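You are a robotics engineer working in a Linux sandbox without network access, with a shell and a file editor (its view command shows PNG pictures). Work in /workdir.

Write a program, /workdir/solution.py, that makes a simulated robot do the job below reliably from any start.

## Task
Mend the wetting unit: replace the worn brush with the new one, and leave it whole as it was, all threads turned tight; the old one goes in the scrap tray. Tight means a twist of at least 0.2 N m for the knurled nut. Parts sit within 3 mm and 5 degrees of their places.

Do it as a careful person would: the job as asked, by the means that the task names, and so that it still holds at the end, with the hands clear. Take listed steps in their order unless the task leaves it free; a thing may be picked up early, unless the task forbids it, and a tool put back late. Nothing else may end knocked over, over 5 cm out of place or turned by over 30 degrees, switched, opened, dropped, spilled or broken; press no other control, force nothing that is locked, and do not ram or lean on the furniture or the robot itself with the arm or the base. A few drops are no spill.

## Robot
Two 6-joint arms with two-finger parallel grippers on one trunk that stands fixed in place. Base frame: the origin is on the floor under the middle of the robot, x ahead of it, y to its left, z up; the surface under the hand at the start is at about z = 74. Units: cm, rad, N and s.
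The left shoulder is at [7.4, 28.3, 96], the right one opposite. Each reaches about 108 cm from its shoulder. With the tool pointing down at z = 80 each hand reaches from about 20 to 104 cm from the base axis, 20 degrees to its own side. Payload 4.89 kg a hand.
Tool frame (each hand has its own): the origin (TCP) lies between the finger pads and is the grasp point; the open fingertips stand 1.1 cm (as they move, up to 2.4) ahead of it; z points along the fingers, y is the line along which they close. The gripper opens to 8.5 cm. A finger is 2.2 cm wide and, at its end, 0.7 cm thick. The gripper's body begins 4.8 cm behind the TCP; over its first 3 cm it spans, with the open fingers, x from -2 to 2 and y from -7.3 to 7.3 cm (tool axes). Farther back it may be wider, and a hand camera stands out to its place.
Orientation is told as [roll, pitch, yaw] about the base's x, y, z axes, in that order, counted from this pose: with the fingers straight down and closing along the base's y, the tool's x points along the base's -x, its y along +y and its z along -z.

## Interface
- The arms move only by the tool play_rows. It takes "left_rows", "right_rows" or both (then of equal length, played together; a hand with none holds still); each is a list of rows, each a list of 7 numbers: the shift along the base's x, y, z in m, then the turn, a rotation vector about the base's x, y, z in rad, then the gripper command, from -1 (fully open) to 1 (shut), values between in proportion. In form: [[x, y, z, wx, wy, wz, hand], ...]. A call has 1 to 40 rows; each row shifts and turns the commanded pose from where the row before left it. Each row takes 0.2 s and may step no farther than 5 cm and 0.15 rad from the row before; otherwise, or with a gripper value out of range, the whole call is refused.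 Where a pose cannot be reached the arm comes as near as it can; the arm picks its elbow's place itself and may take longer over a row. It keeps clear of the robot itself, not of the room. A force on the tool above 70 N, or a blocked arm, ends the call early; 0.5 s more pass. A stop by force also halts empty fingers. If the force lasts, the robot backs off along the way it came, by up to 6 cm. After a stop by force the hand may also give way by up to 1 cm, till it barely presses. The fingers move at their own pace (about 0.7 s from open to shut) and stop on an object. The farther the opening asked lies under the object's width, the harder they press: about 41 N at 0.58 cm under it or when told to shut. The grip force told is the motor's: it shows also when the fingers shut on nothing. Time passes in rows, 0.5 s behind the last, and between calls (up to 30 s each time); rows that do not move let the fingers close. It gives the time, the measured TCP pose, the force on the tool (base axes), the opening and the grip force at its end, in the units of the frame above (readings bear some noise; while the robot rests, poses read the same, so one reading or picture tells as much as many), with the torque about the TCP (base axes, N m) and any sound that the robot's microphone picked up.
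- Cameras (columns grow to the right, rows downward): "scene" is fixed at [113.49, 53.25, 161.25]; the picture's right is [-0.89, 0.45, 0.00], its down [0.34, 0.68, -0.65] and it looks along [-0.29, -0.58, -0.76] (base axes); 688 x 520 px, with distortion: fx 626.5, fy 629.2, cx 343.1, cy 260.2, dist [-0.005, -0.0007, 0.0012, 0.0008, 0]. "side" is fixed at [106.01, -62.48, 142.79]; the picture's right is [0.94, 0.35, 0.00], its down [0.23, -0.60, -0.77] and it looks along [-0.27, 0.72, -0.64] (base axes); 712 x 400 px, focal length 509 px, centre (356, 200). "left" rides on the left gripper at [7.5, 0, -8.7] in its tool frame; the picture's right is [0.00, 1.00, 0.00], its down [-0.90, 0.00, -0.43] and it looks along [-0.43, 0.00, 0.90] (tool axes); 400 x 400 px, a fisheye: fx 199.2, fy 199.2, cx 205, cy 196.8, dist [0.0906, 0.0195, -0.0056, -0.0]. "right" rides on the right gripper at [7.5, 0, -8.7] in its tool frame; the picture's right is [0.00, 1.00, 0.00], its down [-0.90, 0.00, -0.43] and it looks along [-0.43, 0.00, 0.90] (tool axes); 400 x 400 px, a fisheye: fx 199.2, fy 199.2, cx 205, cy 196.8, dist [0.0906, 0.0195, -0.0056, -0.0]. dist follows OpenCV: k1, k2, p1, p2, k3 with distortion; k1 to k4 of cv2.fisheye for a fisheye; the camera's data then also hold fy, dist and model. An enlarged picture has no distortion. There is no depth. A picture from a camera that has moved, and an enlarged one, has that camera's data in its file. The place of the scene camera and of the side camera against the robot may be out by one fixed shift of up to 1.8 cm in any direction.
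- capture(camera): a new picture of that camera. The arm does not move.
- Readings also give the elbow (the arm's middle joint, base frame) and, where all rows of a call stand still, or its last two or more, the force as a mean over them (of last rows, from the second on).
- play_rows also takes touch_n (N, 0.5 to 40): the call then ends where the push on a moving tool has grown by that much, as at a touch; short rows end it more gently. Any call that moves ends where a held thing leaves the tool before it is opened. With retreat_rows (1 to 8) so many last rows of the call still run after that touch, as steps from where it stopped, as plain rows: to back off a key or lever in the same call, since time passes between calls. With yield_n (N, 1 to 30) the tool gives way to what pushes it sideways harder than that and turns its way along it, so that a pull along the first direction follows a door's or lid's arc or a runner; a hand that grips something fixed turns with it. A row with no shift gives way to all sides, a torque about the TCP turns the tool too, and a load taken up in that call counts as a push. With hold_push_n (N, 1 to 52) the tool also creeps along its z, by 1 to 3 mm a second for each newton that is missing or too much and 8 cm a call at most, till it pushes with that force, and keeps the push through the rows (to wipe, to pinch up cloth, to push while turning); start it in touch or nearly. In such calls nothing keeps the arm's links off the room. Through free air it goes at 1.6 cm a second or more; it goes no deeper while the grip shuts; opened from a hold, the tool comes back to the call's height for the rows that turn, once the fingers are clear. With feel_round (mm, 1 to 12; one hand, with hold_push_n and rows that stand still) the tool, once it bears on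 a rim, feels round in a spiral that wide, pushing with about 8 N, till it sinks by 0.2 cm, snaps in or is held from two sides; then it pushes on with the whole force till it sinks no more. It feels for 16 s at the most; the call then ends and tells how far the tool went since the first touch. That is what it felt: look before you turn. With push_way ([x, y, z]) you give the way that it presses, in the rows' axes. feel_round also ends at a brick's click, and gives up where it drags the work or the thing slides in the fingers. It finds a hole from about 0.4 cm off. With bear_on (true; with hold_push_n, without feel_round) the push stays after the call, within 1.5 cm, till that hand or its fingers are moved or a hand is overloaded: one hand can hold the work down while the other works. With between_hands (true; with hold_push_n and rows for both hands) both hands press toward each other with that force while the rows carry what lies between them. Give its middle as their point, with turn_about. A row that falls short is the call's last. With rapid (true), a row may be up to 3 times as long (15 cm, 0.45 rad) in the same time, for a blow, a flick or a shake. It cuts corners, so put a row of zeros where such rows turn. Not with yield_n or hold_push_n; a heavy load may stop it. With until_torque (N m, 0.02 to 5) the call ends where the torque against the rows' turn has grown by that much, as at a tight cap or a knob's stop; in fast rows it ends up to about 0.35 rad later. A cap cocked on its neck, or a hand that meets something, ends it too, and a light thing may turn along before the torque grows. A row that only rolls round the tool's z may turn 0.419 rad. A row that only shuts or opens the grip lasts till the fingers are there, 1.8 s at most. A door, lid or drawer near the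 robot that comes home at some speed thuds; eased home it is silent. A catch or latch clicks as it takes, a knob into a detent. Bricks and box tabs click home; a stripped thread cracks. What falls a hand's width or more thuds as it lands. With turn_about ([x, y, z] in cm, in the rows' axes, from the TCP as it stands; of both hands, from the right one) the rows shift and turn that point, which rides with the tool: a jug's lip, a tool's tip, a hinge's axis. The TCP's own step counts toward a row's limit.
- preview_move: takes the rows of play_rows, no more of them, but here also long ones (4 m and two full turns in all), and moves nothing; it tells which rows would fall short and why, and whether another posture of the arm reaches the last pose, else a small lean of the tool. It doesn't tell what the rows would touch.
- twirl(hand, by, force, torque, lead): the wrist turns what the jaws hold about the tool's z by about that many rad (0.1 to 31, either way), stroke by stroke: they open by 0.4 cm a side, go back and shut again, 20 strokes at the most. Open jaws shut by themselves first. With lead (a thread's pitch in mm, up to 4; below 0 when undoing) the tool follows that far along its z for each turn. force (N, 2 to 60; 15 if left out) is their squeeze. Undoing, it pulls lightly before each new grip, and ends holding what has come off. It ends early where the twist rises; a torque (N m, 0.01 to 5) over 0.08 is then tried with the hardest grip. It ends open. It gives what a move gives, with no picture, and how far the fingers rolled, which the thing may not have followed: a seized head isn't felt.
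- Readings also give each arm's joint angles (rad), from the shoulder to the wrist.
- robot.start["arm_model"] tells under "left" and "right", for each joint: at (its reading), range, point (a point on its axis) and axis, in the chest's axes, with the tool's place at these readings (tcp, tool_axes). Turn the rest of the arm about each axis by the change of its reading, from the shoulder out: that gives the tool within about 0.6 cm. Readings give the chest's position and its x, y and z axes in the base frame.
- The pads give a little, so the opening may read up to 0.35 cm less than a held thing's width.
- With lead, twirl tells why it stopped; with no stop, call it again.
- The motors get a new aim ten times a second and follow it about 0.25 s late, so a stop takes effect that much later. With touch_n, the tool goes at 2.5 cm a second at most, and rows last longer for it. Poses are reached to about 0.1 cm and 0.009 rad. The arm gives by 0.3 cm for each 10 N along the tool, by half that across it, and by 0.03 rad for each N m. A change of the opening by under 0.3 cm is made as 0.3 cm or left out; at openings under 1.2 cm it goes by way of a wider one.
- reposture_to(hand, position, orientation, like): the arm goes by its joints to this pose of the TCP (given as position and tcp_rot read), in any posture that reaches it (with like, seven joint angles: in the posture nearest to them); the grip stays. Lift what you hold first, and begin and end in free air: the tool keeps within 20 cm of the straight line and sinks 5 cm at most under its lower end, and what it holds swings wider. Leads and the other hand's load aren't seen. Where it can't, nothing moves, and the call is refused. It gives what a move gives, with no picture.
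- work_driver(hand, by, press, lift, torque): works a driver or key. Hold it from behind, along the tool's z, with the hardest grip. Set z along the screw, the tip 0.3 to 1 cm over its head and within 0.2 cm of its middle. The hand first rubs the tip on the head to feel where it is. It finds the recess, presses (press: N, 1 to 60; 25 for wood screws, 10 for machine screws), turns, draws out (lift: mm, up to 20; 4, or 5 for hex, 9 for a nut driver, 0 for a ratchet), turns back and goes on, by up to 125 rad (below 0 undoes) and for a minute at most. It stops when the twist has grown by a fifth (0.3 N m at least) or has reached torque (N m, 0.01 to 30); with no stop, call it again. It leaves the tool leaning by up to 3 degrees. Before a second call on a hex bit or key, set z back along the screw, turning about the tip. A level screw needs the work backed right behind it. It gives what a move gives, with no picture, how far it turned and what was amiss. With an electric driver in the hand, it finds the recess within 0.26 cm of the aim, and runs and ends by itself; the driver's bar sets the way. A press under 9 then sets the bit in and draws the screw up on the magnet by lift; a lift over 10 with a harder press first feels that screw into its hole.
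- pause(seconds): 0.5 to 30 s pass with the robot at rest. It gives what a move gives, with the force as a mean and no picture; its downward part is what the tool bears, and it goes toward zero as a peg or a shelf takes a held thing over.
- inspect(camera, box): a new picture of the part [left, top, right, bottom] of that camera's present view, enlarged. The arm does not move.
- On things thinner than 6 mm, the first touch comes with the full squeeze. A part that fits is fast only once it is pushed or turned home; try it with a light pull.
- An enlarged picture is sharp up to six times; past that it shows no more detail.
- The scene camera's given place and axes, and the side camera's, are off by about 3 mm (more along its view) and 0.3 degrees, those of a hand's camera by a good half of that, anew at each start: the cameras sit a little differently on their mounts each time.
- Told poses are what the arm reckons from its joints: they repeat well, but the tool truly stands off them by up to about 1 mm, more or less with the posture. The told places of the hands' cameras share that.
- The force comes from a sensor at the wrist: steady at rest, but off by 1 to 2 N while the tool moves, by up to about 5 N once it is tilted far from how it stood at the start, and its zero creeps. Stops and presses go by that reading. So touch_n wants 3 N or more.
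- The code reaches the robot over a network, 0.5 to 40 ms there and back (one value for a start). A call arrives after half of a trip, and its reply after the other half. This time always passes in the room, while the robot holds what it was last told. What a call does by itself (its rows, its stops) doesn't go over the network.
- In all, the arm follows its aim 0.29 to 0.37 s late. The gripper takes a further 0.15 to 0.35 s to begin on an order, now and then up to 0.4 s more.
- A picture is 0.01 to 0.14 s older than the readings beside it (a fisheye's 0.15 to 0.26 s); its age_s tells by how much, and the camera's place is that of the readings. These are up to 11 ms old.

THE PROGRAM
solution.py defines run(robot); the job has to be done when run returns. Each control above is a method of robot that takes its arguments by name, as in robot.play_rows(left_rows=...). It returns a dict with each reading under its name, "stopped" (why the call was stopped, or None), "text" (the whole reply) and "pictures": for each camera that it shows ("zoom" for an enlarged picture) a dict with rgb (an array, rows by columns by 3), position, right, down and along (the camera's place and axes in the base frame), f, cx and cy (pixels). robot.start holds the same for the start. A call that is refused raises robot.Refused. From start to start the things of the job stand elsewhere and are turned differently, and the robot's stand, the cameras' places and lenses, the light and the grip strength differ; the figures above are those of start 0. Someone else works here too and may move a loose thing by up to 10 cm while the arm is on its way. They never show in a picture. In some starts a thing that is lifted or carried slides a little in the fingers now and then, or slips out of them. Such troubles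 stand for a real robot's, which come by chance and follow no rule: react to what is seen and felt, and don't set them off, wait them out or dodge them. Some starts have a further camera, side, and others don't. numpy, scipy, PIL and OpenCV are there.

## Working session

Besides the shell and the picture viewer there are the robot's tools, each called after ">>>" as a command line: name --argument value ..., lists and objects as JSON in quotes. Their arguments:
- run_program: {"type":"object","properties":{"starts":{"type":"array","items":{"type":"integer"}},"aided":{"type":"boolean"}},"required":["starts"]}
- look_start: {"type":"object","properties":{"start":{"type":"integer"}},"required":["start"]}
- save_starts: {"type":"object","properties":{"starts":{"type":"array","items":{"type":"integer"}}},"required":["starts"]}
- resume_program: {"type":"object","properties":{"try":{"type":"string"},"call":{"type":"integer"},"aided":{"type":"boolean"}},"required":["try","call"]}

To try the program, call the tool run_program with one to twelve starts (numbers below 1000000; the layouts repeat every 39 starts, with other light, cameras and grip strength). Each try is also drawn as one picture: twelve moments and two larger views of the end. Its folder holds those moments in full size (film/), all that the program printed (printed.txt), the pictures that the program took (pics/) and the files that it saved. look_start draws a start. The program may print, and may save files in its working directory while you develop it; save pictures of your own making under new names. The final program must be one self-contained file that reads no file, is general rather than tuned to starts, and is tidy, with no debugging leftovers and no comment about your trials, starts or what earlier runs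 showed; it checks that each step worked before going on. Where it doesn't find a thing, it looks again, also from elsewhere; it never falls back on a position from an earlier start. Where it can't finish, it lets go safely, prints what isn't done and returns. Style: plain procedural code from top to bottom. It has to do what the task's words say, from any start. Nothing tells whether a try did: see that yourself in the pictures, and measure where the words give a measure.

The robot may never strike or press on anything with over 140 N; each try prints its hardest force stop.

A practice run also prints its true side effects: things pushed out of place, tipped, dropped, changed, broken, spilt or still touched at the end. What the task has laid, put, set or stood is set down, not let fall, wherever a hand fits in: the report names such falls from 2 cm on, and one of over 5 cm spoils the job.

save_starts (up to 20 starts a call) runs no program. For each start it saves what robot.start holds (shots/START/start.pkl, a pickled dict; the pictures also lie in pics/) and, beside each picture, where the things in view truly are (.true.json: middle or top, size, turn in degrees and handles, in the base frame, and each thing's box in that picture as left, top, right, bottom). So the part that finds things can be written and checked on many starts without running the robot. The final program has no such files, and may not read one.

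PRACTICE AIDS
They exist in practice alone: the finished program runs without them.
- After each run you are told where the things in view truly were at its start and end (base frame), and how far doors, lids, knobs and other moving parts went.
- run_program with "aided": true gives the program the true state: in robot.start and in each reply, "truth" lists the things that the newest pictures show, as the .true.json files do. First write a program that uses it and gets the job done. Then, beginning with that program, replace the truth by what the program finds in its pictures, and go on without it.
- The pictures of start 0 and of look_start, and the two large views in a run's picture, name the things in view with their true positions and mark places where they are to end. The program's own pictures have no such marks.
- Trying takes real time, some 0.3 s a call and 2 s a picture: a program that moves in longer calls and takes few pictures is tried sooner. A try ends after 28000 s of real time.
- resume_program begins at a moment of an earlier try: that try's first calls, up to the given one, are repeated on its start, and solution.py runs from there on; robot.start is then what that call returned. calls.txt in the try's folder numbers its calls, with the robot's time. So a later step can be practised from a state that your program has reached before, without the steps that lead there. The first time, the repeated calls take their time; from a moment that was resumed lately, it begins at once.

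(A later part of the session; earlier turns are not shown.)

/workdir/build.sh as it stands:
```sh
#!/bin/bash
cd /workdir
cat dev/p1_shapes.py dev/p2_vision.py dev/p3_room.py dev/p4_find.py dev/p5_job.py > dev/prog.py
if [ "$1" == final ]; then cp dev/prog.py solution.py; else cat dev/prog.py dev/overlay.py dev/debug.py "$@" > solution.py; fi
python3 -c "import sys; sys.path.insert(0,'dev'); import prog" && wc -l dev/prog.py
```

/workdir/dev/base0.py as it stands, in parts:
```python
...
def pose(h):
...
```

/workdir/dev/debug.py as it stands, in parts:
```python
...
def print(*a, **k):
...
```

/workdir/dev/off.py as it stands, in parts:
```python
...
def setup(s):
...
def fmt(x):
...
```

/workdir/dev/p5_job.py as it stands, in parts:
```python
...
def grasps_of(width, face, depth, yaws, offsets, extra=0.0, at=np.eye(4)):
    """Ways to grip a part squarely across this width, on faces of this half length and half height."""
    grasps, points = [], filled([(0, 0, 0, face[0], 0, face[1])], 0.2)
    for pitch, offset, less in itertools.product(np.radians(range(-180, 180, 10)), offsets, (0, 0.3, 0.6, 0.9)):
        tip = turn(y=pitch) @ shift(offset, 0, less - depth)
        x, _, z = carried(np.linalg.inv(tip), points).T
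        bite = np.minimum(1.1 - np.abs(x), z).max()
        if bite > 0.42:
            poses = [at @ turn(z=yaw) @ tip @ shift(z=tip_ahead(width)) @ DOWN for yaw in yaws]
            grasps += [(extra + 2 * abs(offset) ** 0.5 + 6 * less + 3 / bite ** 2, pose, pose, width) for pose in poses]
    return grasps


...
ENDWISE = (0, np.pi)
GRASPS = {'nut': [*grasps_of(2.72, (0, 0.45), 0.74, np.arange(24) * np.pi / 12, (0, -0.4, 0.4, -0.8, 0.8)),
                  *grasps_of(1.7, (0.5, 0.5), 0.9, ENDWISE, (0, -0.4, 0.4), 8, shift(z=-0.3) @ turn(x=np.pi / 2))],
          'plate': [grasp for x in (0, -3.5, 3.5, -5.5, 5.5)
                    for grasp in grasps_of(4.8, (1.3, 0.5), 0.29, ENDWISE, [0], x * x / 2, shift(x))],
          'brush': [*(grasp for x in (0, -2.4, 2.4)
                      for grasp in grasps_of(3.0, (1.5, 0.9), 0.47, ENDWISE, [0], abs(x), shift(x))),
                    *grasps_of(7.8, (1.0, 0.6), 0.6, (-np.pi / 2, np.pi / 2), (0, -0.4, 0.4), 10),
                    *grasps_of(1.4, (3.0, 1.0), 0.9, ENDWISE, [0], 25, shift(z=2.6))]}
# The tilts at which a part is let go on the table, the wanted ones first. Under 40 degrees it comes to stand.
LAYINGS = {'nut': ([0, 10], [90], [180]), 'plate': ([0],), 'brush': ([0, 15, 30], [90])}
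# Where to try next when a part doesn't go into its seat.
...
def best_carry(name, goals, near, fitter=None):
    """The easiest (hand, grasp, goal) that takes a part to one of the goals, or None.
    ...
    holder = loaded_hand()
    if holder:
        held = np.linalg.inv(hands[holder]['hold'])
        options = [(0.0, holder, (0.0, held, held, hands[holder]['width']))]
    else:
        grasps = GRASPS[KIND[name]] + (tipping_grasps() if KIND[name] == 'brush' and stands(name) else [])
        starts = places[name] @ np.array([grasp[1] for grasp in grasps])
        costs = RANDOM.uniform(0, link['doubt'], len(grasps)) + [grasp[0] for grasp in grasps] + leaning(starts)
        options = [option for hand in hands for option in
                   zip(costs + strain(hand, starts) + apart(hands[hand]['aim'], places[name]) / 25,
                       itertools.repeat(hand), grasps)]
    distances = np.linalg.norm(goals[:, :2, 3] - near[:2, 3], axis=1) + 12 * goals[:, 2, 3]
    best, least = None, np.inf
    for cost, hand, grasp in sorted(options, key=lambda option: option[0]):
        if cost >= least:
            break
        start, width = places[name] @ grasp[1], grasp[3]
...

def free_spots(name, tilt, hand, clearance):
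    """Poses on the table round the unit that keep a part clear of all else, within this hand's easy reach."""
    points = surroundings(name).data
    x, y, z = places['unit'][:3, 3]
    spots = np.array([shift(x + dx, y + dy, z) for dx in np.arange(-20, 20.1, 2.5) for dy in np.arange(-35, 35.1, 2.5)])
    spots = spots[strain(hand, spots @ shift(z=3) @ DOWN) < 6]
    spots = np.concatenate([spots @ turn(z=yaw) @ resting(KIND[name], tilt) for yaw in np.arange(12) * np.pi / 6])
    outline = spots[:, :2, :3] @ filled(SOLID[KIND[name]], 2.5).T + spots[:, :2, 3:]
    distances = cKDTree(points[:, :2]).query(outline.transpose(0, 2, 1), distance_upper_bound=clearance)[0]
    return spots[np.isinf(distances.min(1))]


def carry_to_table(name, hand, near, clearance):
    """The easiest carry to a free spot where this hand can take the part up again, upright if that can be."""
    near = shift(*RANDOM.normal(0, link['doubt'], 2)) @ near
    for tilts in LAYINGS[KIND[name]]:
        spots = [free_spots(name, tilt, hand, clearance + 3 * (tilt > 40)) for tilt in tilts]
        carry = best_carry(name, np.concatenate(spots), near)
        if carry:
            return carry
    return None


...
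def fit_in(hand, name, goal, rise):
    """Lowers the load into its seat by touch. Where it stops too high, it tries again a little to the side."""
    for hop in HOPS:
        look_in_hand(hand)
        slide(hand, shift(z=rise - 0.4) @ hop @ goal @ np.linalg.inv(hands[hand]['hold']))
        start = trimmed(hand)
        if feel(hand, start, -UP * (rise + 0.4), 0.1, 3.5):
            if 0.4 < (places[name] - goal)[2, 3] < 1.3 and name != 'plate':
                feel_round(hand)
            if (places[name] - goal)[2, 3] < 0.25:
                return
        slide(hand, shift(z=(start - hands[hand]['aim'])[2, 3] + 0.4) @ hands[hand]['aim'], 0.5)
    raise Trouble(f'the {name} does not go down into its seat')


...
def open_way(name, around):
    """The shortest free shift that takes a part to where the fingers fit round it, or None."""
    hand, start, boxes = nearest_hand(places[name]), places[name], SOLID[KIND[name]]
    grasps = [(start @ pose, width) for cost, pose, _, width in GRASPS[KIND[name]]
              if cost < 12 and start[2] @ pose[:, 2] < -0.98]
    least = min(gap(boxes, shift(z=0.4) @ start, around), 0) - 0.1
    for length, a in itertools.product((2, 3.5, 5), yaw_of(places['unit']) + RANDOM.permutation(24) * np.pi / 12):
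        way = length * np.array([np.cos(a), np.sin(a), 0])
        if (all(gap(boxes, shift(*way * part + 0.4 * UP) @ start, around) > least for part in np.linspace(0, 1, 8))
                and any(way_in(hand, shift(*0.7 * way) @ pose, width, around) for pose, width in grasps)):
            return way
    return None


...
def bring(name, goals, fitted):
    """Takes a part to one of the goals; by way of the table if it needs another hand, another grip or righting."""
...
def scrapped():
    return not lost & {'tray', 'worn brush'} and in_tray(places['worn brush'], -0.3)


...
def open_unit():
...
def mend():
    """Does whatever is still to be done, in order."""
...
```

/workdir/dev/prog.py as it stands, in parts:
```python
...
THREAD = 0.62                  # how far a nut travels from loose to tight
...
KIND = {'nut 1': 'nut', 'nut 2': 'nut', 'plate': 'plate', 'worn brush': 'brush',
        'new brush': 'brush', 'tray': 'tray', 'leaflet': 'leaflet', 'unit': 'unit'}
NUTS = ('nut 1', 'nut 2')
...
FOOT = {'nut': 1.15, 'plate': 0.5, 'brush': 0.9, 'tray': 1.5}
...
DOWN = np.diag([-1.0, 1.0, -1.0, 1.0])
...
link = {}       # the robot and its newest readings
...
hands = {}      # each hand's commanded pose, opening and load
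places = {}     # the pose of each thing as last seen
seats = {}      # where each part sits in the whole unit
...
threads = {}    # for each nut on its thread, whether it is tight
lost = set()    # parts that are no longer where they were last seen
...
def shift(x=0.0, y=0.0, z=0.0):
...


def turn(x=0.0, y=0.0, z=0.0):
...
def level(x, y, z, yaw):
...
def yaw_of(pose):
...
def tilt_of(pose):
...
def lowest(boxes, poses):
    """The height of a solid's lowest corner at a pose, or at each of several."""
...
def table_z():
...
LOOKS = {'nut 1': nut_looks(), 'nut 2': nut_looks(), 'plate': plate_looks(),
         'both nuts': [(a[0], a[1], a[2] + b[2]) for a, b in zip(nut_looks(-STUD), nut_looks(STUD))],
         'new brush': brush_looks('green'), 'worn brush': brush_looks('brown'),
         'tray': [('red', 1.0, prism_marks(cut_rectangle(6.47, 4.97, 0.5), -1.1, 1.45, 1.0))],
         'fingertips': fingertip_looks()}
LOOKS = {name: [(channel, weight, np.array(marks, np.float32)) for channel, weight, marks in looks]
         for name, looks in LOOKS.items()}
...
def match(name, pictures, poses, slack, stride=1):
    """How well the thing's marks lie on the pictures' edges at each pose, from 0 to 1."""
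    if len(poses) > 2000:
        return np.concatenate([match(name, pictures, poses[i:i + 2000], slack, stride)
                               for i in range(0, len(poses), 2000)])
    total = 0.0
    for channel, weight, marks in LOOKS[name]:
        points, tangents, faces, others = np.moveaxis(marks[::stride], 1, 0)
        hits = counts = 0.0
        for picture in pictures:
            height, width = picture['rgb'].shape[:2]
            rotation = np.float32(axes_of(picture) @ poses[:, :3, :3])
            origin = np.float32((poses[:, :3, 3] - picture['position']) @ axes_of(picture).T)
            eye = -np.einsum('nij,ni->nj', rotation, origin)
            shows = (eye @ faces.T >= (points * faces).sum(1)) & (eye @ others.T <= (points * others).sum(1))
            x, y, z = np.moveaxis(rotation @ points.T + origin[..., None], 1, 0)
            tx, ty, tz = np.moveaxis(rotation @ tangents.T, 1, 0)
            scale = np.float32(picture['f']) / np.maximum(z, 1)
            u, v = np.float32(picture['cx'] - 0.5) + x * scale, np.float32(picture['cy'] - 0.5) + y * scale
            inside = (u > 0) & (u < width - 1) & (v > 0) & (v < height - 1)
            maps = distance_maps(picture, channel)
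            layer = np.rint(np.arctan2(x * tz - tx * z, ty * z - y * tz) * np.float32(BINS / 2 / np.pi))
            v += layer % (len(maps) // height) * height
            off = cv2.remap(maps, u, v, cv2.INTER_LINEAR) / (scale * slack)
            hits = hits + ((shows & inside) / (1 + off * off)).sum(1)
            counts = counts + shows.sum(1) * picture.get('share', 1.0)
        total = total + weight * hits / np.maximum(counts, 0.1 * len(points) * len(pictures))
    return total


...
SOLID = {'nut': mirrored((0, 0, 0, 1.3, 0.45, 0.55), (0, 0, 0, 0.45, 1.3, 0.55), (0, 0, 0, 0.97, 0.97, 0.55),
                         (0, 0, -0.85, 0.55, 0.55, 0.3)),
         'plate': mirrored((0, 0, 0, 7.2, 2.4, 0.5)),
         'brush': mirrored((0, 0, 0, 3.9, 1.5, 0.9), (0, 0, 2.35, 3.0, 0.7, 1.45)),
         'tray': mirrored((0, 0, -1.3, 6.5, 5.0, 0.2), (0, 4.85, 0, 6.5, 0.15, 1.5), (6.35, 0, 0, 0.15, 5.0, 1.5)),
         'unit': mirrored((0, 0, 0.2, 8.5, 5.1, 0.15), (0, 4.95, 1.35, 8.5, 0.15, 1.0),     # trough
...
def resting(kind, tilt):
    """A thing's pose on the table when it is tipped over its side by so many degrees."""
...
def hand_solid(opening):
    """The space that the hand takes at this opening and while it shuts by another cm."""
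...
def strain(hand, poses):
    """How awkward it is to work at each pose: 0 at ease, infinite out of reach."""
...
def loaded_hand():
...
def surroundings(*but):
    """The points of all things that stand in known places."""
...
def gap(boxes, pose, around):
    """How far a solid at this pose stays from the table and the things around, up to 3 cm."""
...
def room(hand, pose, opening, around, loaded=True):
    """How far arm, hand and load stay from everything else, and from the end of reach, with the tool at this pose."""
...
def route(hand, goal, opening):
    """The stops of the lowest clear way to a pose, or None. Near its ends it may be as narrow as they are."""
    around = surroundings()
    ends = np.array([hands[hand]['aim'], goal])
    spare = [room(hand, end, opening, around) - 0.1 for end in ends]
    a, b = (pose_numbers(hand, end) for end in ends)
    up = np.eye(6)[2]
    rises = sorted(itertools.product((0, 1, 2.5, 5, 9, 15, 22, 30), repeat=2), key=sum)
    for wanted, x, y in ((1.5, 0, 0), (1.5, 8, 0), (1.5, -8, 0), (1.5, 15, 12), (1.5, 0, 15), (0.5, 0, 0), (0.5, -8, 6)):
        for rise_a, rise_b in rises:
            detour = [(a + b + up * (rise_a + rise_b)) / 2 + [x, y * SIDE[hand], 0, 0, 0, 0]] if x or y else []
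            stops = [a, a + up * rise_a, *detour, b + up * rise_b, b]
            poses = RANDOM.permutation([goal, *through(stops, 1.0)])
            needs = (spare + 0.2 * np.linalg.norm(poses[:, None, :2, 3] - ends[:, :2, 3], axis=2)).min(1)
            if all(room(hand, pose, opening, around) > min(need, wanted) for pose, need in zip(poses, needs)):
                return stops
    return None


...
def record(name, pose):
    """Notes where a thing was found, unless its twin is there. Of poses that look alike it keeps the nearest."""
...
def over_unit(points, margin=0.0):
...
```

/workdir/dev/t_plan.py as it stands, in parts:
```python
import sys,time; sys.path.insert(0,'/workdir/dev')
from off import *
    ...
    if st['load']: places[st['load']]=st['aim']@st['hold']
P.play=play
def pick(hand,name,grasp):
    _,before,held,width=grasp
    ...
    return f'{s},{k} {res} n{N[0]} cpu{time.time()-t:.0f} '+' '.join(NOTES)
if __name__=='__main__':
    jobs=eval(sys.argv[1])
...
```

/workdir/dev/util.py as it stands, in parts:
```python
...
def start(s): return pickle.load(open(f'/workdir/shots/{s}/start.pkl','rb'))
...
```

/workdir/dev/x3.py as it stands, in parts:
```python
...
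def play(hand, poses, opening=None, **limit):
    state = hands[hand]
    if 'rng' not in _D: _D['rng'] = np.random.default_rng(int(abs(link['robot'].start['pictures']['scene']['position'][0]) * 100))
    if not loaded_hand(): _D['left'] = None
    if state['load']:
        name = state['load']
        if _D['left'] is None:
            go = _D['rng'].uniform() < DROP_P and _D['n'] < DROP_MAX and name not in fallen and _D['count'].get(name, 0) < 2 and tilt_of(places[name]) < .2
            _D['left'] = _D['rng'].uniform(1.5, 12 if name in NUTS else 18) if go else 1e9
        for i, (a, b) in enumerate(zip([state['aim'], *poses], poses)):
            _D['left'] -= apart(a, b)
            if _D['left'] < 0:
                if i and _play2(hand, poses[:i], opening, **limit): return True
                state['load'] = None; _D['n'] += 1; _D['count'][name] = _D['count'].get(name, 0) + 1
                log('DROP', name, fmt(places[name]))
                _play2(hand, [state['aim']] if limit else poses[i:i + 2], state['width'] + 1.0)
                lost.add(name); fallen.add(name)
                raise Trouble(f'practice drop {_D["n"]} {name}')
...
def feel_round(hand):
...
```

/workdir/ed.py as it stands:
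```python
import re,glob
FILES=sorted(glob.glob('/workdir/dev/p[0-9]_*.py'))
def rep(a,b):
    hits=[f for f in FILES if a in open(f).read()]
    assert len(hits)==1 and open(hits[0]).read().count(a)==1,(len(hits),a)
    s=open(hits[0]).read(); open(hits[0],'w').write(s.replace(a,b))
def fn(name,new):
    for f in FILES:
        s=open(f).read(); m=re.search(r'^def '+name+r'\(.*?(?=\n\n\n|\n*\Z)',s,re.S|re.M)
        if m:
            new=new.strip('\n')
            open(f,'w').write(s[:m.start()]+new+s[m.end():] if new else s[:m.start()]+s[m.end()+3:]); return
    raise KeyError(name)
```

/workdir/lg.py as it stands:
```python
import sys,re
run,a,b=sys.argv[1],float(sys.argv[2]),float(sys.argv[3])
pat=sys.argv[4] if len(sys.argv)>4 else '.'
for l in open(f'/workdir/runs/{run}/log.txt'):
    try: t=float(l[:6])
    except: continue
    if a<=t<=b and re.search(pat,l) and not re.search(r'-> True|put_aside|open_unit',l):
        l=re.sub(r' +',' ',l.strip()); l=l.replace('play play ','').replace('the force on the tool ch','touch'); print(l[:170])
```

```bash
cd /workdir && python3 lg.py 018_start19 372 490 'play|look_in|ROUND|locate' | cut -c1-130; grep ROUND runs/018_start19/log.txt | cut -c50-400
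```

```text
382.6 fit#61 look_in_hand new brush 0.73 <84.03 -5.14 79.07 y89.5 t0.3> d [-0. -0.07 -0.01] TRUE [83.9, -5.0, 80.4] y-90.0 t1
389.3 right <84.10 -7.65 79.26 y89.6 t10.6> F [0.1, -0.5, -0.1] M [0.11, -0.03, 0.0] w 3.0 touch
406.6 ROUND [-0.09 -0.16 -0.59] 17.3 [-0.5, -0.5, 0.8] stopped in row 1 (right hand): it sank and bears again, or is held from two
431.7 fit#75 locate new brush 0.75 <84.03 -5.05 76.37 y88.9 t3.6> d [ 0.02 -0.01 0. ] TRUE [84.0, -4.9, 77.5] y-91.0 t0
441.4 fit#76 look_in_hand new brush 0.74 <84.02 -5.16 79.02 y89.5 t0.2> d [-0. -0.11 -0. ] TRUE [83.9, -4.9, 80.2] y-90.0 t3
447.0 right <84.20 -4.91 79.28 y89.5 t0.4> F [0.0, -0.5, 0.8] M [0.11, 0.04, 0.01] w 3.05 touch
452.7 ROUND [-0.22 -0.06 -0.72] 5.7 [-0.1, -0.7, 0.0] stopped in row 1 (right hand): it sank and bears again, or is held from two 
455.6 fit#80 look_in_hand new brush 0.75 <83.98 -5.09 78.96 y89.3 t0.2> d [0. 0.02 0. ] TRUE [83.9, -4.8, 80.2] y-90.0 t3
461.1 right <84.36 -4.87 79.29 y89.7 t0.3> F [-0.5, -0.7, 0.7] M [0.15, -0.02, 0.01] w 3.05 touch
467.8 ROUND [-0.32 -0.15 -0.73] 6.7 [0.0, -1.1, 0.7] stopped in row 1 (right hand): it sank and bears again, or is held from two s
470.6 fit#84 look_in_hand new brush 0.77 <84.05 -5.08 78.93 y90.1 t0.4> d [ 0. -0.01 -0. ] TRUE [83.9, -4.8, 80.1] y-89.0 t3
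477.0 right <84.13 -5.02 79.03 y89.6 t3.9> F [-0.1, -0.8, 0.2] M [0.1, -0.03, -0.01] w 3.0 touch
481.8 ROUND [-0.13 -0.18 -0.61] 4.8 [-0.4, -1.2, 1.0] stopped in row 1 (right hand): it sank and bears again, or is held from two 
485.3 fit#88 locate new brush 0.69 <84.02 -5.01 76.20 y88.6 t0.0> d [-0.04 0.04 0. ] TRUE [84.0, -5.0, 77.5] y-90.0 t0
488.2 fit#89 locate plate 0.91 <89.11 -25.10 74.60 y60.5 t0.0> d [-0. 0.01 0. ] TRUE [89.1, -25.0, 74.5] y61.0 t0
5, -0.5, 0.8] stopped in row 1 (right hand): it sank and bears again, or is held from two sides; the commanded pose is now the measured one | 9, -0.19, -0.61] chest position: [-0.03, -0.01, 96.0] chest axes: [[1.0, 0.0, 0.0001], [0.0, 1.0, 0.0], [-0.0001, 0.0, 1.0]] stopped in row 1 (right hand): it sank and bears again, or is held from two sides; t
, -0.7, 0.0] stopped in row 1 (right hand): it sank and bears again, or is held from two sides; the commanded pose is now the measured one | : [-0.21, -0.07, -0.72] chest position: [-0.02, -0.01, 96.0] chest axes: [[1.0, 0.0, 0.0], [0.0, 1.0, 0.0], [0.0, 0.0, 1.0]] stopped in row 1 (right hand): it sank and bears again, or is held from two sides; th
 -1.1, 0.7] stopped in row 1 (right hand): it sank and bears again, or is held from two sides; the commanded pose is now the measured one | : [-0.28, -0.11, -0.73] chest position: [-0.02, -0.01, 96.0] chest axes: [[1.0, 0.0, 0.0], [0.0, 1.0, 0.0], [0.0, 0.0, 1.0]] stopped in row 1 (right hand): it sank and bears again, or is held from two sides; the
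, -1.2, 1.0] stopped in row 1 (right hand): it sank and bears again, or is held from two sides; the commanded pose is now the measured one | 1, -0.18, -0.65] chest position: [-0.03, -0.01, 96.0] chest axes: [[1.0, 0.0, 0.0001], [0.0, 1.0, 0.0], [-0.0001, 0.0, 1.0]] stopped in row 1 (right hand): it sank and bears again, or is held from two sides; th
```

View /workdir/runs/018_start1/fit034.jpg

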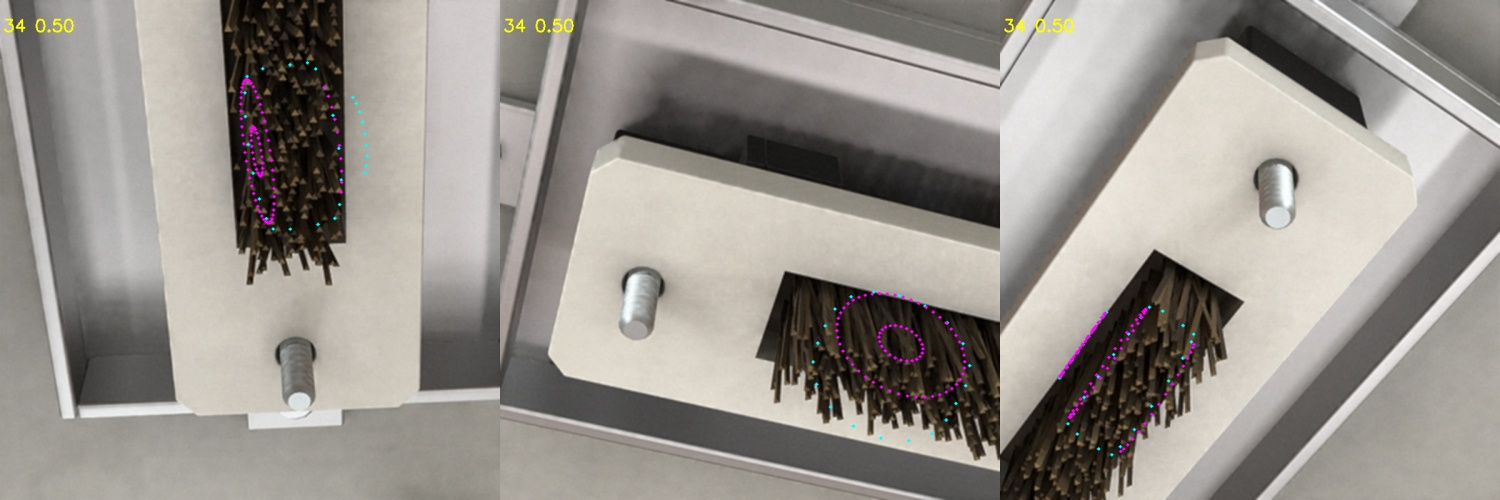

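```bash
cd /workdir && cat > /tmp/e.py <<'E'
import sys; sys.path.insert(0,'/workdir')
from ed import *
rep('''    total = 0.0
    for channel, weight, marks in LOOKS[name]:''','''    shares = []
    for channel, _, marks in LOOKS[name]:''')
rep('''        total = total + weight * hits / np.maximum(counts, 0.1 * len(points) * len(pictures))
    return total
''','''        shares.append(hits / np.maximum(counts, 0.1 * len(points) * len(pictures)))
    return sum(weight * np.minimum(share, 3 * shares[0]) for (_, weight, _), share in zip(LOOKS[name], shares))
''')
rep('''            if 0.4 < (places[name] - goal)[2, 3] < 1.3 and name != 'plate':
                feel_round(hand)
            if (places[name] - goal)[2, 3] < 0.25:
                return''','''            first = (places[name] - goal)[2, 3]
            if 0.3 < first < 1.3 and name != 'plate':
                feel_round(hand)
            if (places[name] - goal)[2, 3] < np.clip(first - 0.5, 0.3, 0.5):
                return''')
rep("offsets, (0, 0.3, 0.6, 0.9)):","offsets, np.arange(7) * 0.15):")
rep('''                    *grasps_of(1.4, (3.0''','''                    *grasps_of(4.7, (2.0, 0.7), 0.4, ENDWISE, [0], 20, shift(z=1.45) @ turn(x=np.pi / 2)),
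                    *grasps_of(1.4, (3.0''')
rep("'nut': ([0, 10], [90], [180])","'nut': ([0, 10], [90, 100], [180])")
rep('''        options = [option for hand in hands for option in''','''        widths = np.array([grasp[3] for grasp in grasps])
        for width in set(widths):
            costs[(widths == width) & (lowest(hand_solid(width + 1.0), starts) < table_z() + 0.12)] = np.inf
        options = [option for hand in hands for option in''')
rep("if cost < 12 and start[2] @ pose[:, 2] < -0.98]","if cost < 15 and start[2] @ pose[:, 2] < -0.99]")
E
python3 /tmp/e.py; ./build.sh dev/x3.py
cat > dev/t_rec.py <<'E'
import sys,time; sys.path.insert(0,'/workdir/dev')
from t_plan import *
import t_plan as TP
def pick(hand,name,grasp):
    TP.pick(hand,name,grasp); 
    if NOTES and ':' in NOTES[-1]: NOTES.pop()
    NOTES.append(f'{hand[0]}w{grasp[3]}c{grasp[0]:.0f}L{180-np.degrees(tilt_of(hands[hand]["aim"])):.0f}')
Z=[0]
def play(hand,poses,opening=None,**k):
    if hands[hand]['load']: Z[0]=max(Z[0],max(p[2,3] for p in poses)-74)
    TP.play(hand,poses,opening,**k)
def put(hand,name,goal,fitted):
    TP.put(hand,name,goal,fitted); NOTES[-1]+=f'>L{180-np.degrees(tilt_of(hands[hand]["aim"])):.0f}t{np.degrees(tilt_of(goal)):.0f}'
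    if tilt_of(goal)<.7: places[name]=level(*goal[:2,3],lowest(SOLID[KIND[name]],goal)+FOOT[KIND[name]],yaw_of(goal))
    elif tilt_of(goal)<2: places[name]=level(*goal[:2,3],74,yaw_of(goal))@resting(KIND[name],90 if name in NUTS else 105)
    if name in NUTS: lost.add(name); record(name,places[name])
def drag(name):
    way=open_way(name,surroundings(name)); NOTES.append('drag'+('X' if way is None else ''))
    if way is not None: places[name]=shift(*way)@places[name]
P.pick,P.put,P.play,P.drag=pick,put,play,drag
def one(job):
    s,k=job; setup(s); NOTES.clear(); r=np.random.default_rng(s*100+k); threads.update({n:True for n in NUTS})
    name=('nut 1','new brush','nut 2')[k%3]; kind=KIND[name]
    if kind=='brush': open_unit(); places['worn brush']=places['tray']@shift(z=-.2)
    else: places['new brush']=seats['new brush']; places['worn brush']=places['tray']@shift(z=-.2)
    NOTES.clear(); Z[0]=0; tilt=r.choice((0,90,180) if kind=='nut' else (90,105))
    for _ in range(1000):
        d=r.uniform(-1,1,2)*(16,10); p=places['unit']@level(*d,0,r.uniform(0,6.3))@resting(kind,tilt)
        if over_unit(p[:3,3]): p=shift(z=.36)@p
        elif tilt==0: continue
        if gap(SOLID[kind],shift(z=.01)@p,surroundings(name))>0: break
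    lost.add(name); record(name,p); t=time.time()
    for _ in range(2):
        lost.clear()
        try:
            bring(name,[seats[name]@turn(z=y) for y in (0,np.pi)] if kind=='brush' else [seats[name]@level(0,0,THREAD,y) for y in np.arange(12)*np.pi/6],True); res='ok'; break
        except Trouble as e: res='FAIL '+str(e)[:22]
    return f'{s},{k} {kind} t{tilt} {d.round(0)} {res} {time.time()-t:.0f}s z{Z[0]:.0f} '+' '.join(NOTES[:4])
if __name__=='__main__':
    with Pool(2) as p:
        for o in p.imap(one,eval(sys.argv[1])):
            if len(sys.argv)<3 or 'FAIL' in o: print(o,flush=True)
E
time timeout 550 python3 dev/t_rec.py "[(s,s) for s in range(20)]"
```

```text
1452 dev/prog.py
0,0 nut t180 [-7. -9.] FAIL the nut 1 cannot be br 7s z29 rw2.72c8L0>L0t180 rw2.72c8L0>L0t180 rw2.72c8L0>L0t180 rw2.72c8L0>L0t180multiprocessing.pool.RemoteTraceback: 
"""
Traceback (most recent call last):
  File "/workdir/dev/t_rec.py", line 24, in one
    if kind=='brush': open_unit(); places['worn brush']=places['tray']@shift(z=-.2)
                      ~~~~~~~~~^^
  File "/workdir/dev/prog.py", line 1348, in open_unit
    put_aside(name, must=False)
    ~~~~~~~~~^^^^^^^^^^^^^^^^^^
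  File "/workdir/dev/prog.py", line 1333, in put_aside
    carry_out(name, carry)
    ~~~~~~~~~^^^^^^^^^^^^^
  File "/workdir/dev/prog.py", line 1211, in carry_out
    put(hand, name, goal, fitted)
    ~~~^^^^^^^^^^^^^^^^^^^^^^^^^^
  File "/workdir/dev/t_rec.py", line 13, in put
    TP.put(hand,name,goal,fitted); NOTES[-1]+=f'>L{180-np.degrees(tilt_of(hands[hand]["aim"])):.0f}t{np.degrees(tilt_of(goal)):.0f}'
                                   ~~~~~^^^^
IndexError: list index out of range
"""

The above exception was the direct cause of the following exception:

Traceback (most recent call last):
  File "/workdir/dev/t_rec.py", line 41, in <module>
    for o in p.imap(one,eval(sys.argv[1])):
             ~~~~~~^^^^^^^^^^^^^^^^^^^^^^^
IndexError: list index out of range

real	0m7.770s
user	0m14.608s
sys	0m0.351s
```

```bash
cd /workdir && sed -i "s/TP.put(hand,name,goal,fitted); NOTES\[-1\]+=/TP.put(hand,name,goal,fitted); NOTES[:]=NOTES or ['']; NOTES[-1]+=/" dev/t_rec.py; cat > /tmp/a.py <<'E'
import sys; sys.path.insert(0,'/workdir/dev')
from off import *
setup(0)
p=shift(80,-40,74)@resting('nut',180)
B=hand_solid(3.72)
for c,g,_,w in GRASPS['nut']:
    s=p@g
    lean=180-np.degrees(tilt_of(s))
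    if w>2 and 35<lean<53 and lowest(B,s)>74.12 and g[0,1]>.99:
        print(round(c,1),round(lean),round(lowest(B,s)-74,2),[(t,round(180-np.degrees(tilt_of(resting('nut',t)@g))),round(lowest(B,resting('nut',t)@g),2)) for t in (90,100)])
E
python3 /tmp/a.py | sed 's/np.float64//g'
```

```text
13.1 40 0.14 [(90, 50, (-2.27)), (100, 40, (-0.07))]
18.2 40 0.25 [(90, 50, (-2.17)), (100, 40, (0.05))]
13.4 50 0.13 [(90, 40, (-0.14)), (100, 30, (0.17))]
21.7 50 0.23 [(90, 40, (-0.03)), (100, 30, (0.3))]
13.1 40 0.14 [(90, 130, (-17.25)), (100, 120, (-15.94))]
18.2 40 0.25 [(90, 130, (-17.34)), (100, 120, (-16.02))]
```

```bash
cd /workdir && cat > /tmp/a.py <<'E'
import sys; sys.path.insert(0,'/workdir/dev')
from off import *
setup(19)
lost.add('nut 1'); record('nut 1',shift(84,-25,74)@resting('nut',180)); p=places['nut 1']; print(fmt(p))
for t in (0,90,100,180):
    g=free_spots('nut 1',t,'right',7.5); c=best_carry('nut 1',g,p); print(t,len(g),c and (c[0],c[1][0],fmt(c[2])))
c=carry_to_table('nut 1','right',p,4.5); print(c[0],c[1][0],fmt(c[2]))
E
python3 /tmp/a.py | sed 's/np.float64//g'; time timeout 550 python3 dev/t_rec.py "[(s,s) for s in range(20)]"
```

```text
<84.00 -25.00 74.55 y90.0 t180.0>
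0 732 None
90 743 None
100 741 None
180 732 ('right', (8.17845142439737), '<84.00 -25.00 74.55 y90.0 t180.0>')
right 8.17845142439737 <84.00 -25.00 74.55 y90.0 t180.0>
0,0 nut t180 [-7. -9.] FAIL the nut 1 cannot be br 7s z29 rw2.72c8L0>L0t180 rw2.72c8L0>L0t180 rw2.72c8L0>L0t180 rw2.72c8L0>L0t180
1,1 brush t90 [-14.  -5.] FAIL no hand can carry the  3s z0 dragX dragX
2,2 nut t0 [1. 3.] FAIL no hand can carry the  43s z0 dragX dragX
3,3 nut t90 [10. -8.] ok 3s z27 rw2.72c5L0>L0t90 rw2.72c6L40>L40t10 rw2.72c2L0>L0t0
4,4 brush t105 [-15. -10.] ok 2s z32 rw7.8c13L35>L40t30 rw3.0c2L0>L0t0
5,5 nut t180 [  7. -10.] FAIL the nut 2 cannot be br 11s z34 rw2.72c8L0>L0t180 rw2.72c10L10>L10t180 rw2.72c10L10>L10t180 rw2.72c10L10>L10t180
6,6 nut t180 [ 7. -9.] FAIL the nut 1 cannot be br 7s z30 rw2.72c10L10>L10t180 rw2.72c10L10>L10t180 rw2.72c8L0>L0t180 rw2.72c8L0>L0t180
7,7 brush t90 [-1. 10.] ok 5s z26 rw7.8c13L10>L10t90 rw7.8c13L35>L40t30 rw3.0c2L0>L0t0
8,8 nut t180 [-5.  3.] FAIL no hand can carry the  26s z0 dragX dragX
9,9 nut t0 [-4.  4.] FAIL no hand can carry the  42s z0 dragX dragX
10,10 brush t105 [11.  5.] ok 3s z33 lw7.8c21L5>L10t90 lw7.8c13L35>L40t30 rw3.0c2L0>L0t0
11,11 nut t180 [1. 3.] FAIL no hand can carry the  23s z0 dragX dragX
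12,12 nut t0 [ 2. -3.] FAIL no hand can carry the  45s z0 dragX dragX
13,13 brush t105 [-15.  -8.] FAIL no hand can carry the  1s z0 drag drag
14,14 nut t90 [-9.  6.] ok 2s z31 rw1.7c12L0>L0t90 rw2.72c6L40>L40t10 lw2.72c2L0>L0t0
15,15 nut t0 [-0. -3.] FAIL no hand can carry the  44s z0 dragX dragX
16,16 brush t90 [-11. -10.] ok 2s z35 rw4.7c28L10>L10t90 rw7.8c13L35>L40t30 rw3.0c2L0>L0t0
17,17 nut t0 [3. 3.] FAIL no hand can carry the  44s z0 dragX dragX
18,18 nut t90 [-15.   6.] ok 1s z31 rw2.72c6L40>L40t10 rw2.72c2L0>L0t0
19,19 brush t90 [-14.   4.] FAIL the new brush cannot b 8s z33 rw7.8c12L0>L0t90 rw7.8c13L5>L10t90 rw7.8c13L5>L10t90 rw7.8c13L5>L10t90
real	3m2.915s
user	5m29.501s
sys	0m1.748s
```

```bash
cd /workdir && cat > /tmp/a.py <<'E'
import sys; sys.path.insert(0,'/workdir/dev')
from off import *
setup(19)
lost.add('nut 1'); record('nut 1',shift(84,-25,74)@resting('nut',180)); p=places['nut 1']; around=surroundings('nut 1')
B=hand_solid(3.72); n=0
for c,g,_,w in GRASPS['nut']:
    s=p@g
    lean=180-np.degrees(tilt_of(s))
    if w>2 and 35<lean<53 and lowest(B,s)>74.12 and c<14:
        n+=1
        if n%8==0: print(round(c,1),round(lean),s[:2,2].round(1),strain('right',s[None]).round(1),[round(room('right',s@shift(z=-b),3.72,around,False),2) for b in (0,1.5,3,4.5)])
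E
python3 /tmp/a.py | sed 's/np.float64//g'
```

```text
13.1 40 [ 0.6 -0.2] [6.2] [(-4.57), (-4.47), (-4.37), (-4.2)]
13.1 40 [-0.5 -0.5] [inf] [(-5.76), (-7.66), (-9.59), (-11.56)]
13.1 40 [-0.2  0.6] [0.1] [(0.14), (1.28), (2.43), (3.0)]
13.4 50 [ 0.7 -0.2] [7.5] [(-4.25), (-3.94), (-3.99), (-4.25)]
13.4 50 [-0.5 -0.5] [inf] [(-13.87), (-16.06), (-18.27), (-20.51)]
13.4 50 [-0.2  0.7] [4.9] [(0.13), (1.1), (2.06), (3.0)]
13.1 40 [-0.6  0.2] [inf] [(-8.14), (-10.1), (-12.09), (-14.11)]
13.1 40 [0.5 0.5] [0.1] [(-2.18), (-2.09), (-1.98), (-1.89)]
13.1 40 [ 0.2 -0.6] [0.1] [(-1.61), (-1.24), (-0.59), (0.07)]
```

```bash
cd /workdir && cat > /tmp/e.py <<'E'
import sys; sys.path.insert(0,'/workdir')
from ed import *
rep('''GRASPS = {'nut': [*grasps_of(2.72, (0, 0.45), 0.74, np.arange(24) * np.pi / 12, (0, -0.4, 0.4, -0.8, 0.8)),''',
'''SPINS = [turn(z=spin) for spin in np.arange(24) * np.pi / 12]
GRASPS = {'nut': [*((cost, spin @ pose, pose, width) for cost, pose, _, width
                    in grasps_of(2.72, (0, 0.45), 0.74, [np.pi / 2], (0, -0.4, 0.4, -0.8, 0.8)) for spin in SPINS),''')
rep("'nut': ([0, 10], [90, 100], [180])","'nut': ([0, 10, -10], [90, -90, 100, -100], [180])")
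rep('''    return spots[np.isinf(distances.min(1))]
''','''    spots = spots[np.isinf(distances.min(1))]
    if abs(tilt) > 40:
        swings = [turn(x=lean) @ shift(z=3) @ turn(z=np.sign(lean) * -np.pi / 2) @ DOWN for lean in (-0.8, 0.8)]
        roomy = [all(room(hand, level(*spot[:3, 3], yaw_of(spot)) @ swing, 3.0, around, False) > 0.5 for swing in swings)
                 for spot in shift(z=0.8) @ spots]
        spots = spots[roomy] if any(roomy) else spots
    return spots
''')
rep('''    """Poses on the table round the unit that keep a part clear of all else, within this hand's easy reach."""
    points = surroundings(name).data
''','''    """Poses on the table that keep a part clear of all else, where this hand can take it up and right it."""
    around = surroundings(name)
''')
rep("cKDTree(points[:, :2]).query(outline","cKDTree(around.data[:, :2]).query(outline")
rep("clearance + 3 * (tilt > 40))","clearance)")
E
python3 /tmp/e.py; ./build.sh dev/x3.py
python3 - <<'E'
s=open('/workdir/dev/t_plan.py').read()
s=s.replace("P.play=play\n","P.play=play; P.tool=lambda hand: hands[hand]['aim']\n")
open('/workdir/dev/t_plan.py','w').write(s)
s=open('/workdir/dev/t_rec.py').read()
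a=s.index("            bring(name,[seats"); b=s.index("; res='ok'")
s=s[:a]+"            threads.pop(name,0); mend()"+s[b:]
s=s.replace("NOTES.append(f'{hand[0]}w","NOTES.append(f'{name[0]+name[-1]}.{hand[0]}w").replace("' '.join(NOTES[:4])","' '.join([n[3:] for n in NOTES if n[:2] in (name[0]+name[-1],'dr')][:4])").replace("'drag'+","'dr.drag'+")
open('/workdir/dev/t_rec.py','w').write(s)
E
python3 - <<'E'
import sys; sys.path.insert(0,'/workdir/dev')
from off import *
for lean in (-.8,.8): print((turn(x=lean) @ shift(z=3) @ turn(z=np.sign(lean) * -np.pi / 2) @ DOWN)[2,0])
E
time timeout 550 python3 dev/t_rec.py "[(s,s) for s in range(20)]"
```

```text
1460 dev/prog.py
0.7173560908995228
0.7173560908995228
0,0 nut t180 [-7. -9.] ok 9s z14 rw2.72c13L40>L40t100 rw2.72c6L40>L40t10 rw2.72c2L0>L0t0
1,1 brush t90 [-14.  -5.] FAIL no hand can carry the  3s z0 dragX dragX
2,2 nut t0 [1. 3.] ok 52s z14 rw2.72c2L0>L0t0 lw2.72c3L10>L10t0
3,3 nut t90 [10. -8.] ok 17s z12 rw2.72c5L0>L0t90 rw2.72c6L40>L40t10 rw2.72c2L0>L0t0
4,4 brush t105 [-15. -10.] ok 3s z16 rw7.8c13L35>L40t30 rw3.0c2L0>L0t0
5,5 nut t180 [  7. -10.] ok 11s z14 rw2.72c15L30>L50t100 rw2.72c6L40>L40t10 rw2.72c2L0>L0t0
6,6 nut t180 [ 7. -9.] ok 9s z12 rw2.72c16L30>L50t100 rw2.72c6L40>L40t10 rw2.72c2L0>L0t0
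7,7 brush t90 [-1. 10.] ok 8s z16 rw7.8c13L10>L10t90 rw7.8c13L35>L40t30 rw3.0c2L0>L0t0
8,8 nut t180 [-5.  3.] ok 81s z14 rw2.72c8L0>L0t180 rw2.72c13L40>L40t100 lw2.72c6L40>L40t10 lw2.72c2L0>L0t0
9,9 nut t0 [-4.  4.] ok 73s z14 rw2.72c8L0>L0t0 rw2.72c2L0>L0t0
10,10 brush t105 [11.  5.] ok 6s z14 rw7.8c21L5>L10t90 rw7.8c13L35>L40t30 rw3.0c2L0>L0t0
11,11 nut t180 [1. 3.] ok 105s z14 rw2.72c10L0>L0t180 rw2.72c13L40>L40t100 lw2.72c6L40>L40t10 lw2.72c2L0>L0t0
12,12 nut t0 [ 2. -3.] ok 87s z14 rw2.72c2L0>L0t0 rw2.72c2L0>L0t0
13,13 brush t105 [-15.  -8.] FAIL no hand can carry the  3s z0 drag drag
14,14 nut t90 [-9.  6.] ok 11s z14 lw1.7c12L0>L0t90 lw2.72c6L40>L40t10 lw2.72c2L0>L0t0
15,15 nut t0 [-0. -3.] ok 81s z12 rw2.72c10L0>L0t0 rw2.72c2L0>L0t0
16,16 brush t90 [-11. -10.] ok 5s z16 rw4.7c28L10>L10t90 rw7.8c13L35>L40t30 rw3.0c2L0>L0t0
17,17 nut t0 [3. 3.] ok 68s z14 rw2.72c8L0>L0t0 lw2.72c2L0>L0t0
18,18 nut t90 [-15.   6.] ok 1s z12 rw2.72c6L40>L40t10 rw2.72c2L0>L0t0
19,19 brush t90 [-14.   4.] ok 5s z14 rw7.8c12L0>L0t90 rw7.8c13L35>L40t30 rw3.0c2L0>L0t0
real	5m25.830s
user	10m43.721s
sys	0m1.592s
```

```bash
cd /workdir && cat > /tmp/a.py <<'E'
import sys; sys.path.insert(0,'/workdir/dev')
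from t_rec import *
for j in ((1,1),(13,13)):
    print(one(j)); lost.clear()
    print({k:fmt(v) for k,v in places.items() if k not in('tray','worn brush')})
    p=places['new brush']; around=surroundings('new brush')
    for c,g,_,w in GRASPS['brush']:
        s=p@g
        if s[2,2]<-.995 and c<13.5: print(round(c,1),w,strain('right',s[None]).round(1),[round(room('right',s@shift(z=-b),w+1,around,False),2) for b in (0,1.5,3,4.5)])
    print([len(free_spots('new brush',t,'right',4.5)) for t in (0,90)])
E
python3 /tmp/a.py | sed 's/np.float64//g'
```

```text
1,1 brush t90 [-14.  -5.] FAIL no hand can carry the  3s z0 dragX dragX
{'nut 1': '<81.50 -2.50 75.15 y90.0 t0.0>', 'nut 2': '<86.50 -45.00 75.15 y90.0 t0.0>', 'plate': '<94.00 -47.50 74.50 y60.0 t0.0>', 'unit': '<89.00 -15.00 74.00 y90.0 t0.0>', 'new brush': '<93.99 -29.23 75.50 y-146.4 t90.0>', 'leaflet': '<66.60 -20.30 74.00 y101.0 t0.0>'}
12.5 7.8 [3.4] [(-1.24), (-0.23), (0.8), (1.81)]
13.4 7.8 [3.4] [(-1.14), (-0.12), (0.9), (1.91)]
12.5 7.8 [3.4] [(-1.24), (-0.23), (0.8), (1.81)]
13.4 7.8 [3.4] [(-1.14), (-0.12), (0.9), (1.91)]
[236, 1]
13,13 brush t105 [-15.  -8.] FAIL no hand can carry the  3s z0 drag drag
{'nut 1': '<79.00 -25.00 75.15 y90.0 t0.0>', 'nut 2': '<71.50 2.50 75.15 y90.0 t0.0>', 'plate': '<69.00 -27.50 74.50 y90.0 t0.0>', 'unit': '<79.00 -10.00 74.00 y90.0 t0.0>', 'new brush': '<86.85 -24.38 75.68 y134.4 t105.0>', 'leaflet': '<49.80 -19.10 74.00 y69.0 t0.0>'}
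12.6 7.8 [0.] [(0.76), (0.76), (1.51), (2.92)]
12.6 7.8 [0.] [(0.76), (0.88), (1.88), (3.0)]
13.5 7.8 [0.] [(0.76), (1.03), (1.99), (3.0)]
12.6 7.8 [0.] [(0.76), (0.88), (1.88), (3.0)]
13.5 7.8 [0.] [(0.76), (1.03), (1.99), (3.0)]
12.6 7.8 [0.] [(0.76), (0.76), (1.51), (2.92)]
[1200, 160]
```

```bash
cd /workdir && cat > /tmp/e.py <<'E'
import sys; sys.path.insert(0,'/workdir')
from ed import *
rep('''    rises = sorted(itertools.product((0, 1, 2.5, 5, 9, 15, 22, 30), repeat=2), key=sum)
''','''    rises = sorted(itertools.product((0, 0.5, 1.2, 2.5, 5, 9, 15, 22, 30), repeat=2),
                   key=lambda rise: sum(rise) + 3 * max(a[2] + rise[0], b[2] + rise[1]))
''')
rep('''    spots = np.array([shift(x + dx, y + dy, z) for dx in np.arange(-20, 20.1, 2.5) for dy in np.arange(-35, 35.1, 2.5)])''',
'''    spots = np.array([shift(x + dx, y + dy, z) for dx in np.arange(-20, 21, 2.5) for dy in np.arange(-40, 41, 2.5)])''')
rep("itertools.product((2, 3.5, 5), yaw_of","itertools.product((2, 3.5, 5, 8), yaw_of")
E
python3 /tmp/e.py
python3 - <<'E'
s=open('/workdir/dev/x3.py').read()
s=s.replace("uniform(1.5, 12 if","uniform(4 if name in NUTS else 1.5, 12 if").replace("    if not loaded_hand(): _D","    if link['time'] > 1150: raise SystemError('practice time')\n    if not loaded_hand(): _D")
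open('/workdir/dev/x3.py','w').write(s)
E
./build.sh dev/x3.py
```

```text
1461 dev/prog.py
```

>>> run_program --starts '[1,6,19,12]' --aided true

```text
start 1: the program ran to its end; ended at 1061 s after 404 calls; force stops 0; side effects: none; picture: runs/019_start1/film.png
truly, at the start (base frame, cm): new brush middle [92.0, -34.1, 76.3], turned -102.0 degrees; clamp plate middle [89.0, -15.0, 77.5], turned 90.0 degrees; knurled nut middle [89.0, -20.8, 78.9], turned 90.0 degrees; knurled nut middle [89.0, -9.2, 78.9], turned 90.0 degrees; worn brush middle [89.0, -15.0, 77.5], turned 90.0 degrees; scrap tray top [104.0, 2.1, 74.4], turned 95.0 degrees; leaflet middle [66.6, -20.3, 87.3], turned 101.0 degrees
truly, at the end (base frame, cm): new brush middle [89.0, -15.0, 77.5], turned -90.0 degrees; clamp plate middle [89.0, -14.9, 77.5], turned 90.0 degrees; knurled nut middle [89.0, -20.8, 79.5], turned 14.0 degrees; knurled nut middle [86.7, -2.7, 74.8], turned -22.0 degrees; worn brush middle [104.0, 2.5, 76.7], turned -40.0 degrees; scrap tray top [104.0, 2.1, 74.4], turned 95.0 degrees; leaflet middle [66.6, -20.3, 87.3], turned 101.0 degrees
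138 Trouble: practice drop 1 nut 1
315 Trouble: the plate slipped from the fingers
386 Trouble: practice drop 2 worn brush
463 Trouble: practice drop 3 worn brush
587 Trouble: practice drop 4 plate
842 Trouble: practice drop 5 nut 2
860 Trouble: no hand can carry the nut 2 from where it lies
902 Trouble: no hand can carry the nut 2 from where it lies
942 Trouble: no hand can carry the nut 2 from where it lies
982 Trouble: no hand can carry the nut 2 from where it lies
1026 Trouble: no hand can carry the nut 2 from where it lies
1061 Not done: nut 2 tight

start 6: the program ran to its end; ended at 548 s after 244 calls; force stops 0; side effects: none; picture: runs/019_start6/film.png
truly, at the start (base frame, cm): new brush middle [74.1, -26.8, 76.3], turned 100.0 degrees; clamp plate middle [79.0, -10.0, 77.5], turned 90.0 degrees; knurled nut middle [79.0, -15.8, 78.9], turned 90.0 degrees; knurled nut middle [79.0, -4.2, 78.9], turned 90.0 degrees; worn brush middle [79.0, -10.0, 77.5], turned 90.0 degrees; scrap tray top [77.7, 8.0, 74.4], turned 90.0 degrees; leaflet middle [56.0, 0.2, 87.3], turned 96.0 degrees; scrap tray middle [77.7, 8.0, 75.5], turned 90.0 degrees
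truly, at the end (base frame, cm): new brush middle [79.0, -10.1, 77.5], turned 90.0 degrees; clamp plate middle [79.0, -9.9, 77.5], turned 90.0 degrees; knurled nut middle [79.0, -15.8, 79.5], turned -93.0 degrees; knurled nut middle [79.0, -4.2, 79.5], turned 31.0 degrees; worn brush middle [78.2, 6.0, 75.7], turned 73.0 degrees; scrap tray top [77.6, 8.0, 74.4], turned 89.0 degrees
257 Trouble: the nut 2 slipped from the fingers
324 Trouble: practice drop 1 worn brush
366 Trouble: the new brush slipped from the fingers
428 Trouble: practice drop 2 plate
548 The wetting unit is mended.

start 19: the program ran to its end; ended at 669 s after 296 calls; force stops 0; side effects: none; picture: runs/019_start19/film.png
truly, at the start (base frame, cm): new brush middle [95.0, -7.5, 76.3], turned -169.0 degrees; clamp plate middle [84.0, -5.0, 77.5], turned 90.0 degrees; knurled nut middle [84.0, -10.8, 78.9], turned 90.0 degrees; knurled nut middle [84.0, 0.8, 78.9], turned 90.0 degrees; worn brush middle [84.0, -5.0, 77.5], turned 90.0 degrees; scrap tray top [86.7, 19.8, 74.4], turned 84.0 degrees; leaflet middle [62.6, -17.7, 87.3], turned 81.0 degrees; scrap tray middle [86.7, 19.8, 75.5], turned 84.0 degrees
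truly, at the end (base frame, cm): new brush middle [84.0, -4.9, 77.5], turned -90.0 degrees; clamp plate middle [84.0, -4.9, 77.5], turned 90.0 degrees; knurled nut middle [84.0, -10.8, 79.5], turned -79.0 degrees; knurled nut middle [84.0, 0.8, 79.5], turned -91.0 degrees; worn brush middle [86.9, 19.9, 76.7], turned 84.0 degrees; scrap tray top [86.7, 19.8, 74.4], turned 84.0 degrees; leaflet middle [62.6, -17.7, 87.3], turned 81.0 degrees
134 Trouble: practice drop 1 nut 1
267 Trouble: practice drop 2 nut 2
348 Trouble: the tray has been moved
391 Trouble: practice drop 3 new brush
454 Trouble: practice drop 4 plate
669 The wetting unit is mended.

start 12: the program ran to its end; ended at 552 s after 235 calls; force stops 0; side effects: none; picture: runs/019_start12/film.png
truly, at the start (base frame, cm): new brush middle [79.3, -3.1, 76.3], turned 102.0 degrees; clamp plate middle [69.0, -10.0, 77.5], turned 90.0 degrees; knurled nut middle [69.0, -15.8, 78.9], turned 90.0 degrees; knurled nut middle [69.0, -4.2, 78.9], turned 90.0 degrees; worn brush middle [69.0, -10.0, 77.5], turned 90.0 degrees; scrap tray top [62.8, 15.7, 74.4], turned 57.0 degrees; leaflet middle [37.8, 0.3, 87.3], turned 82.0 degrees; scrap tray middle [62.8, 15.7, 75.5], turned 57.0 degrees
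truly, at the end (base frame, cm): new brush middle [68.5, -10.1, 76.8], turned 28.0 degrees; clamp plate middle [56.5, -9.8, 74.5], turned 90.0 degrees; knurled nut middle [66.6, -32.6, 74.8], turned 32.0 degrees; knurled nut middle [69.5, 7.7, 74.8], turned 90.0 degrees; worn brush middle [64.6, 14.7, 75.7], turned 57.0 degrees; scrap tray top [62.8, 15.7, 74.4], turned 57.0 degrees
138 Trouble: practice drop 1 nut 1
270 Trouble: practice drop 2 nut 2
338 Trouble: practice drop 3 worn brush
385 Trouble: the tray has been moved
433 Trouble: practice drop 4 new brush
448 Trouble: no hand can carry the new brush from where it lies
471 Trouble: no hand can carry the new brush from where it lies
493 Trouble: no hand can carry the new brush from where it lies
516 Trouble: no hand can carry the new brush from where it lies
539 Trouble: no hand can carry the new brush from where it lies
552 Not done: the new brush in its seat, the plate in its place, nut 1 tight, nut 2 tight
```

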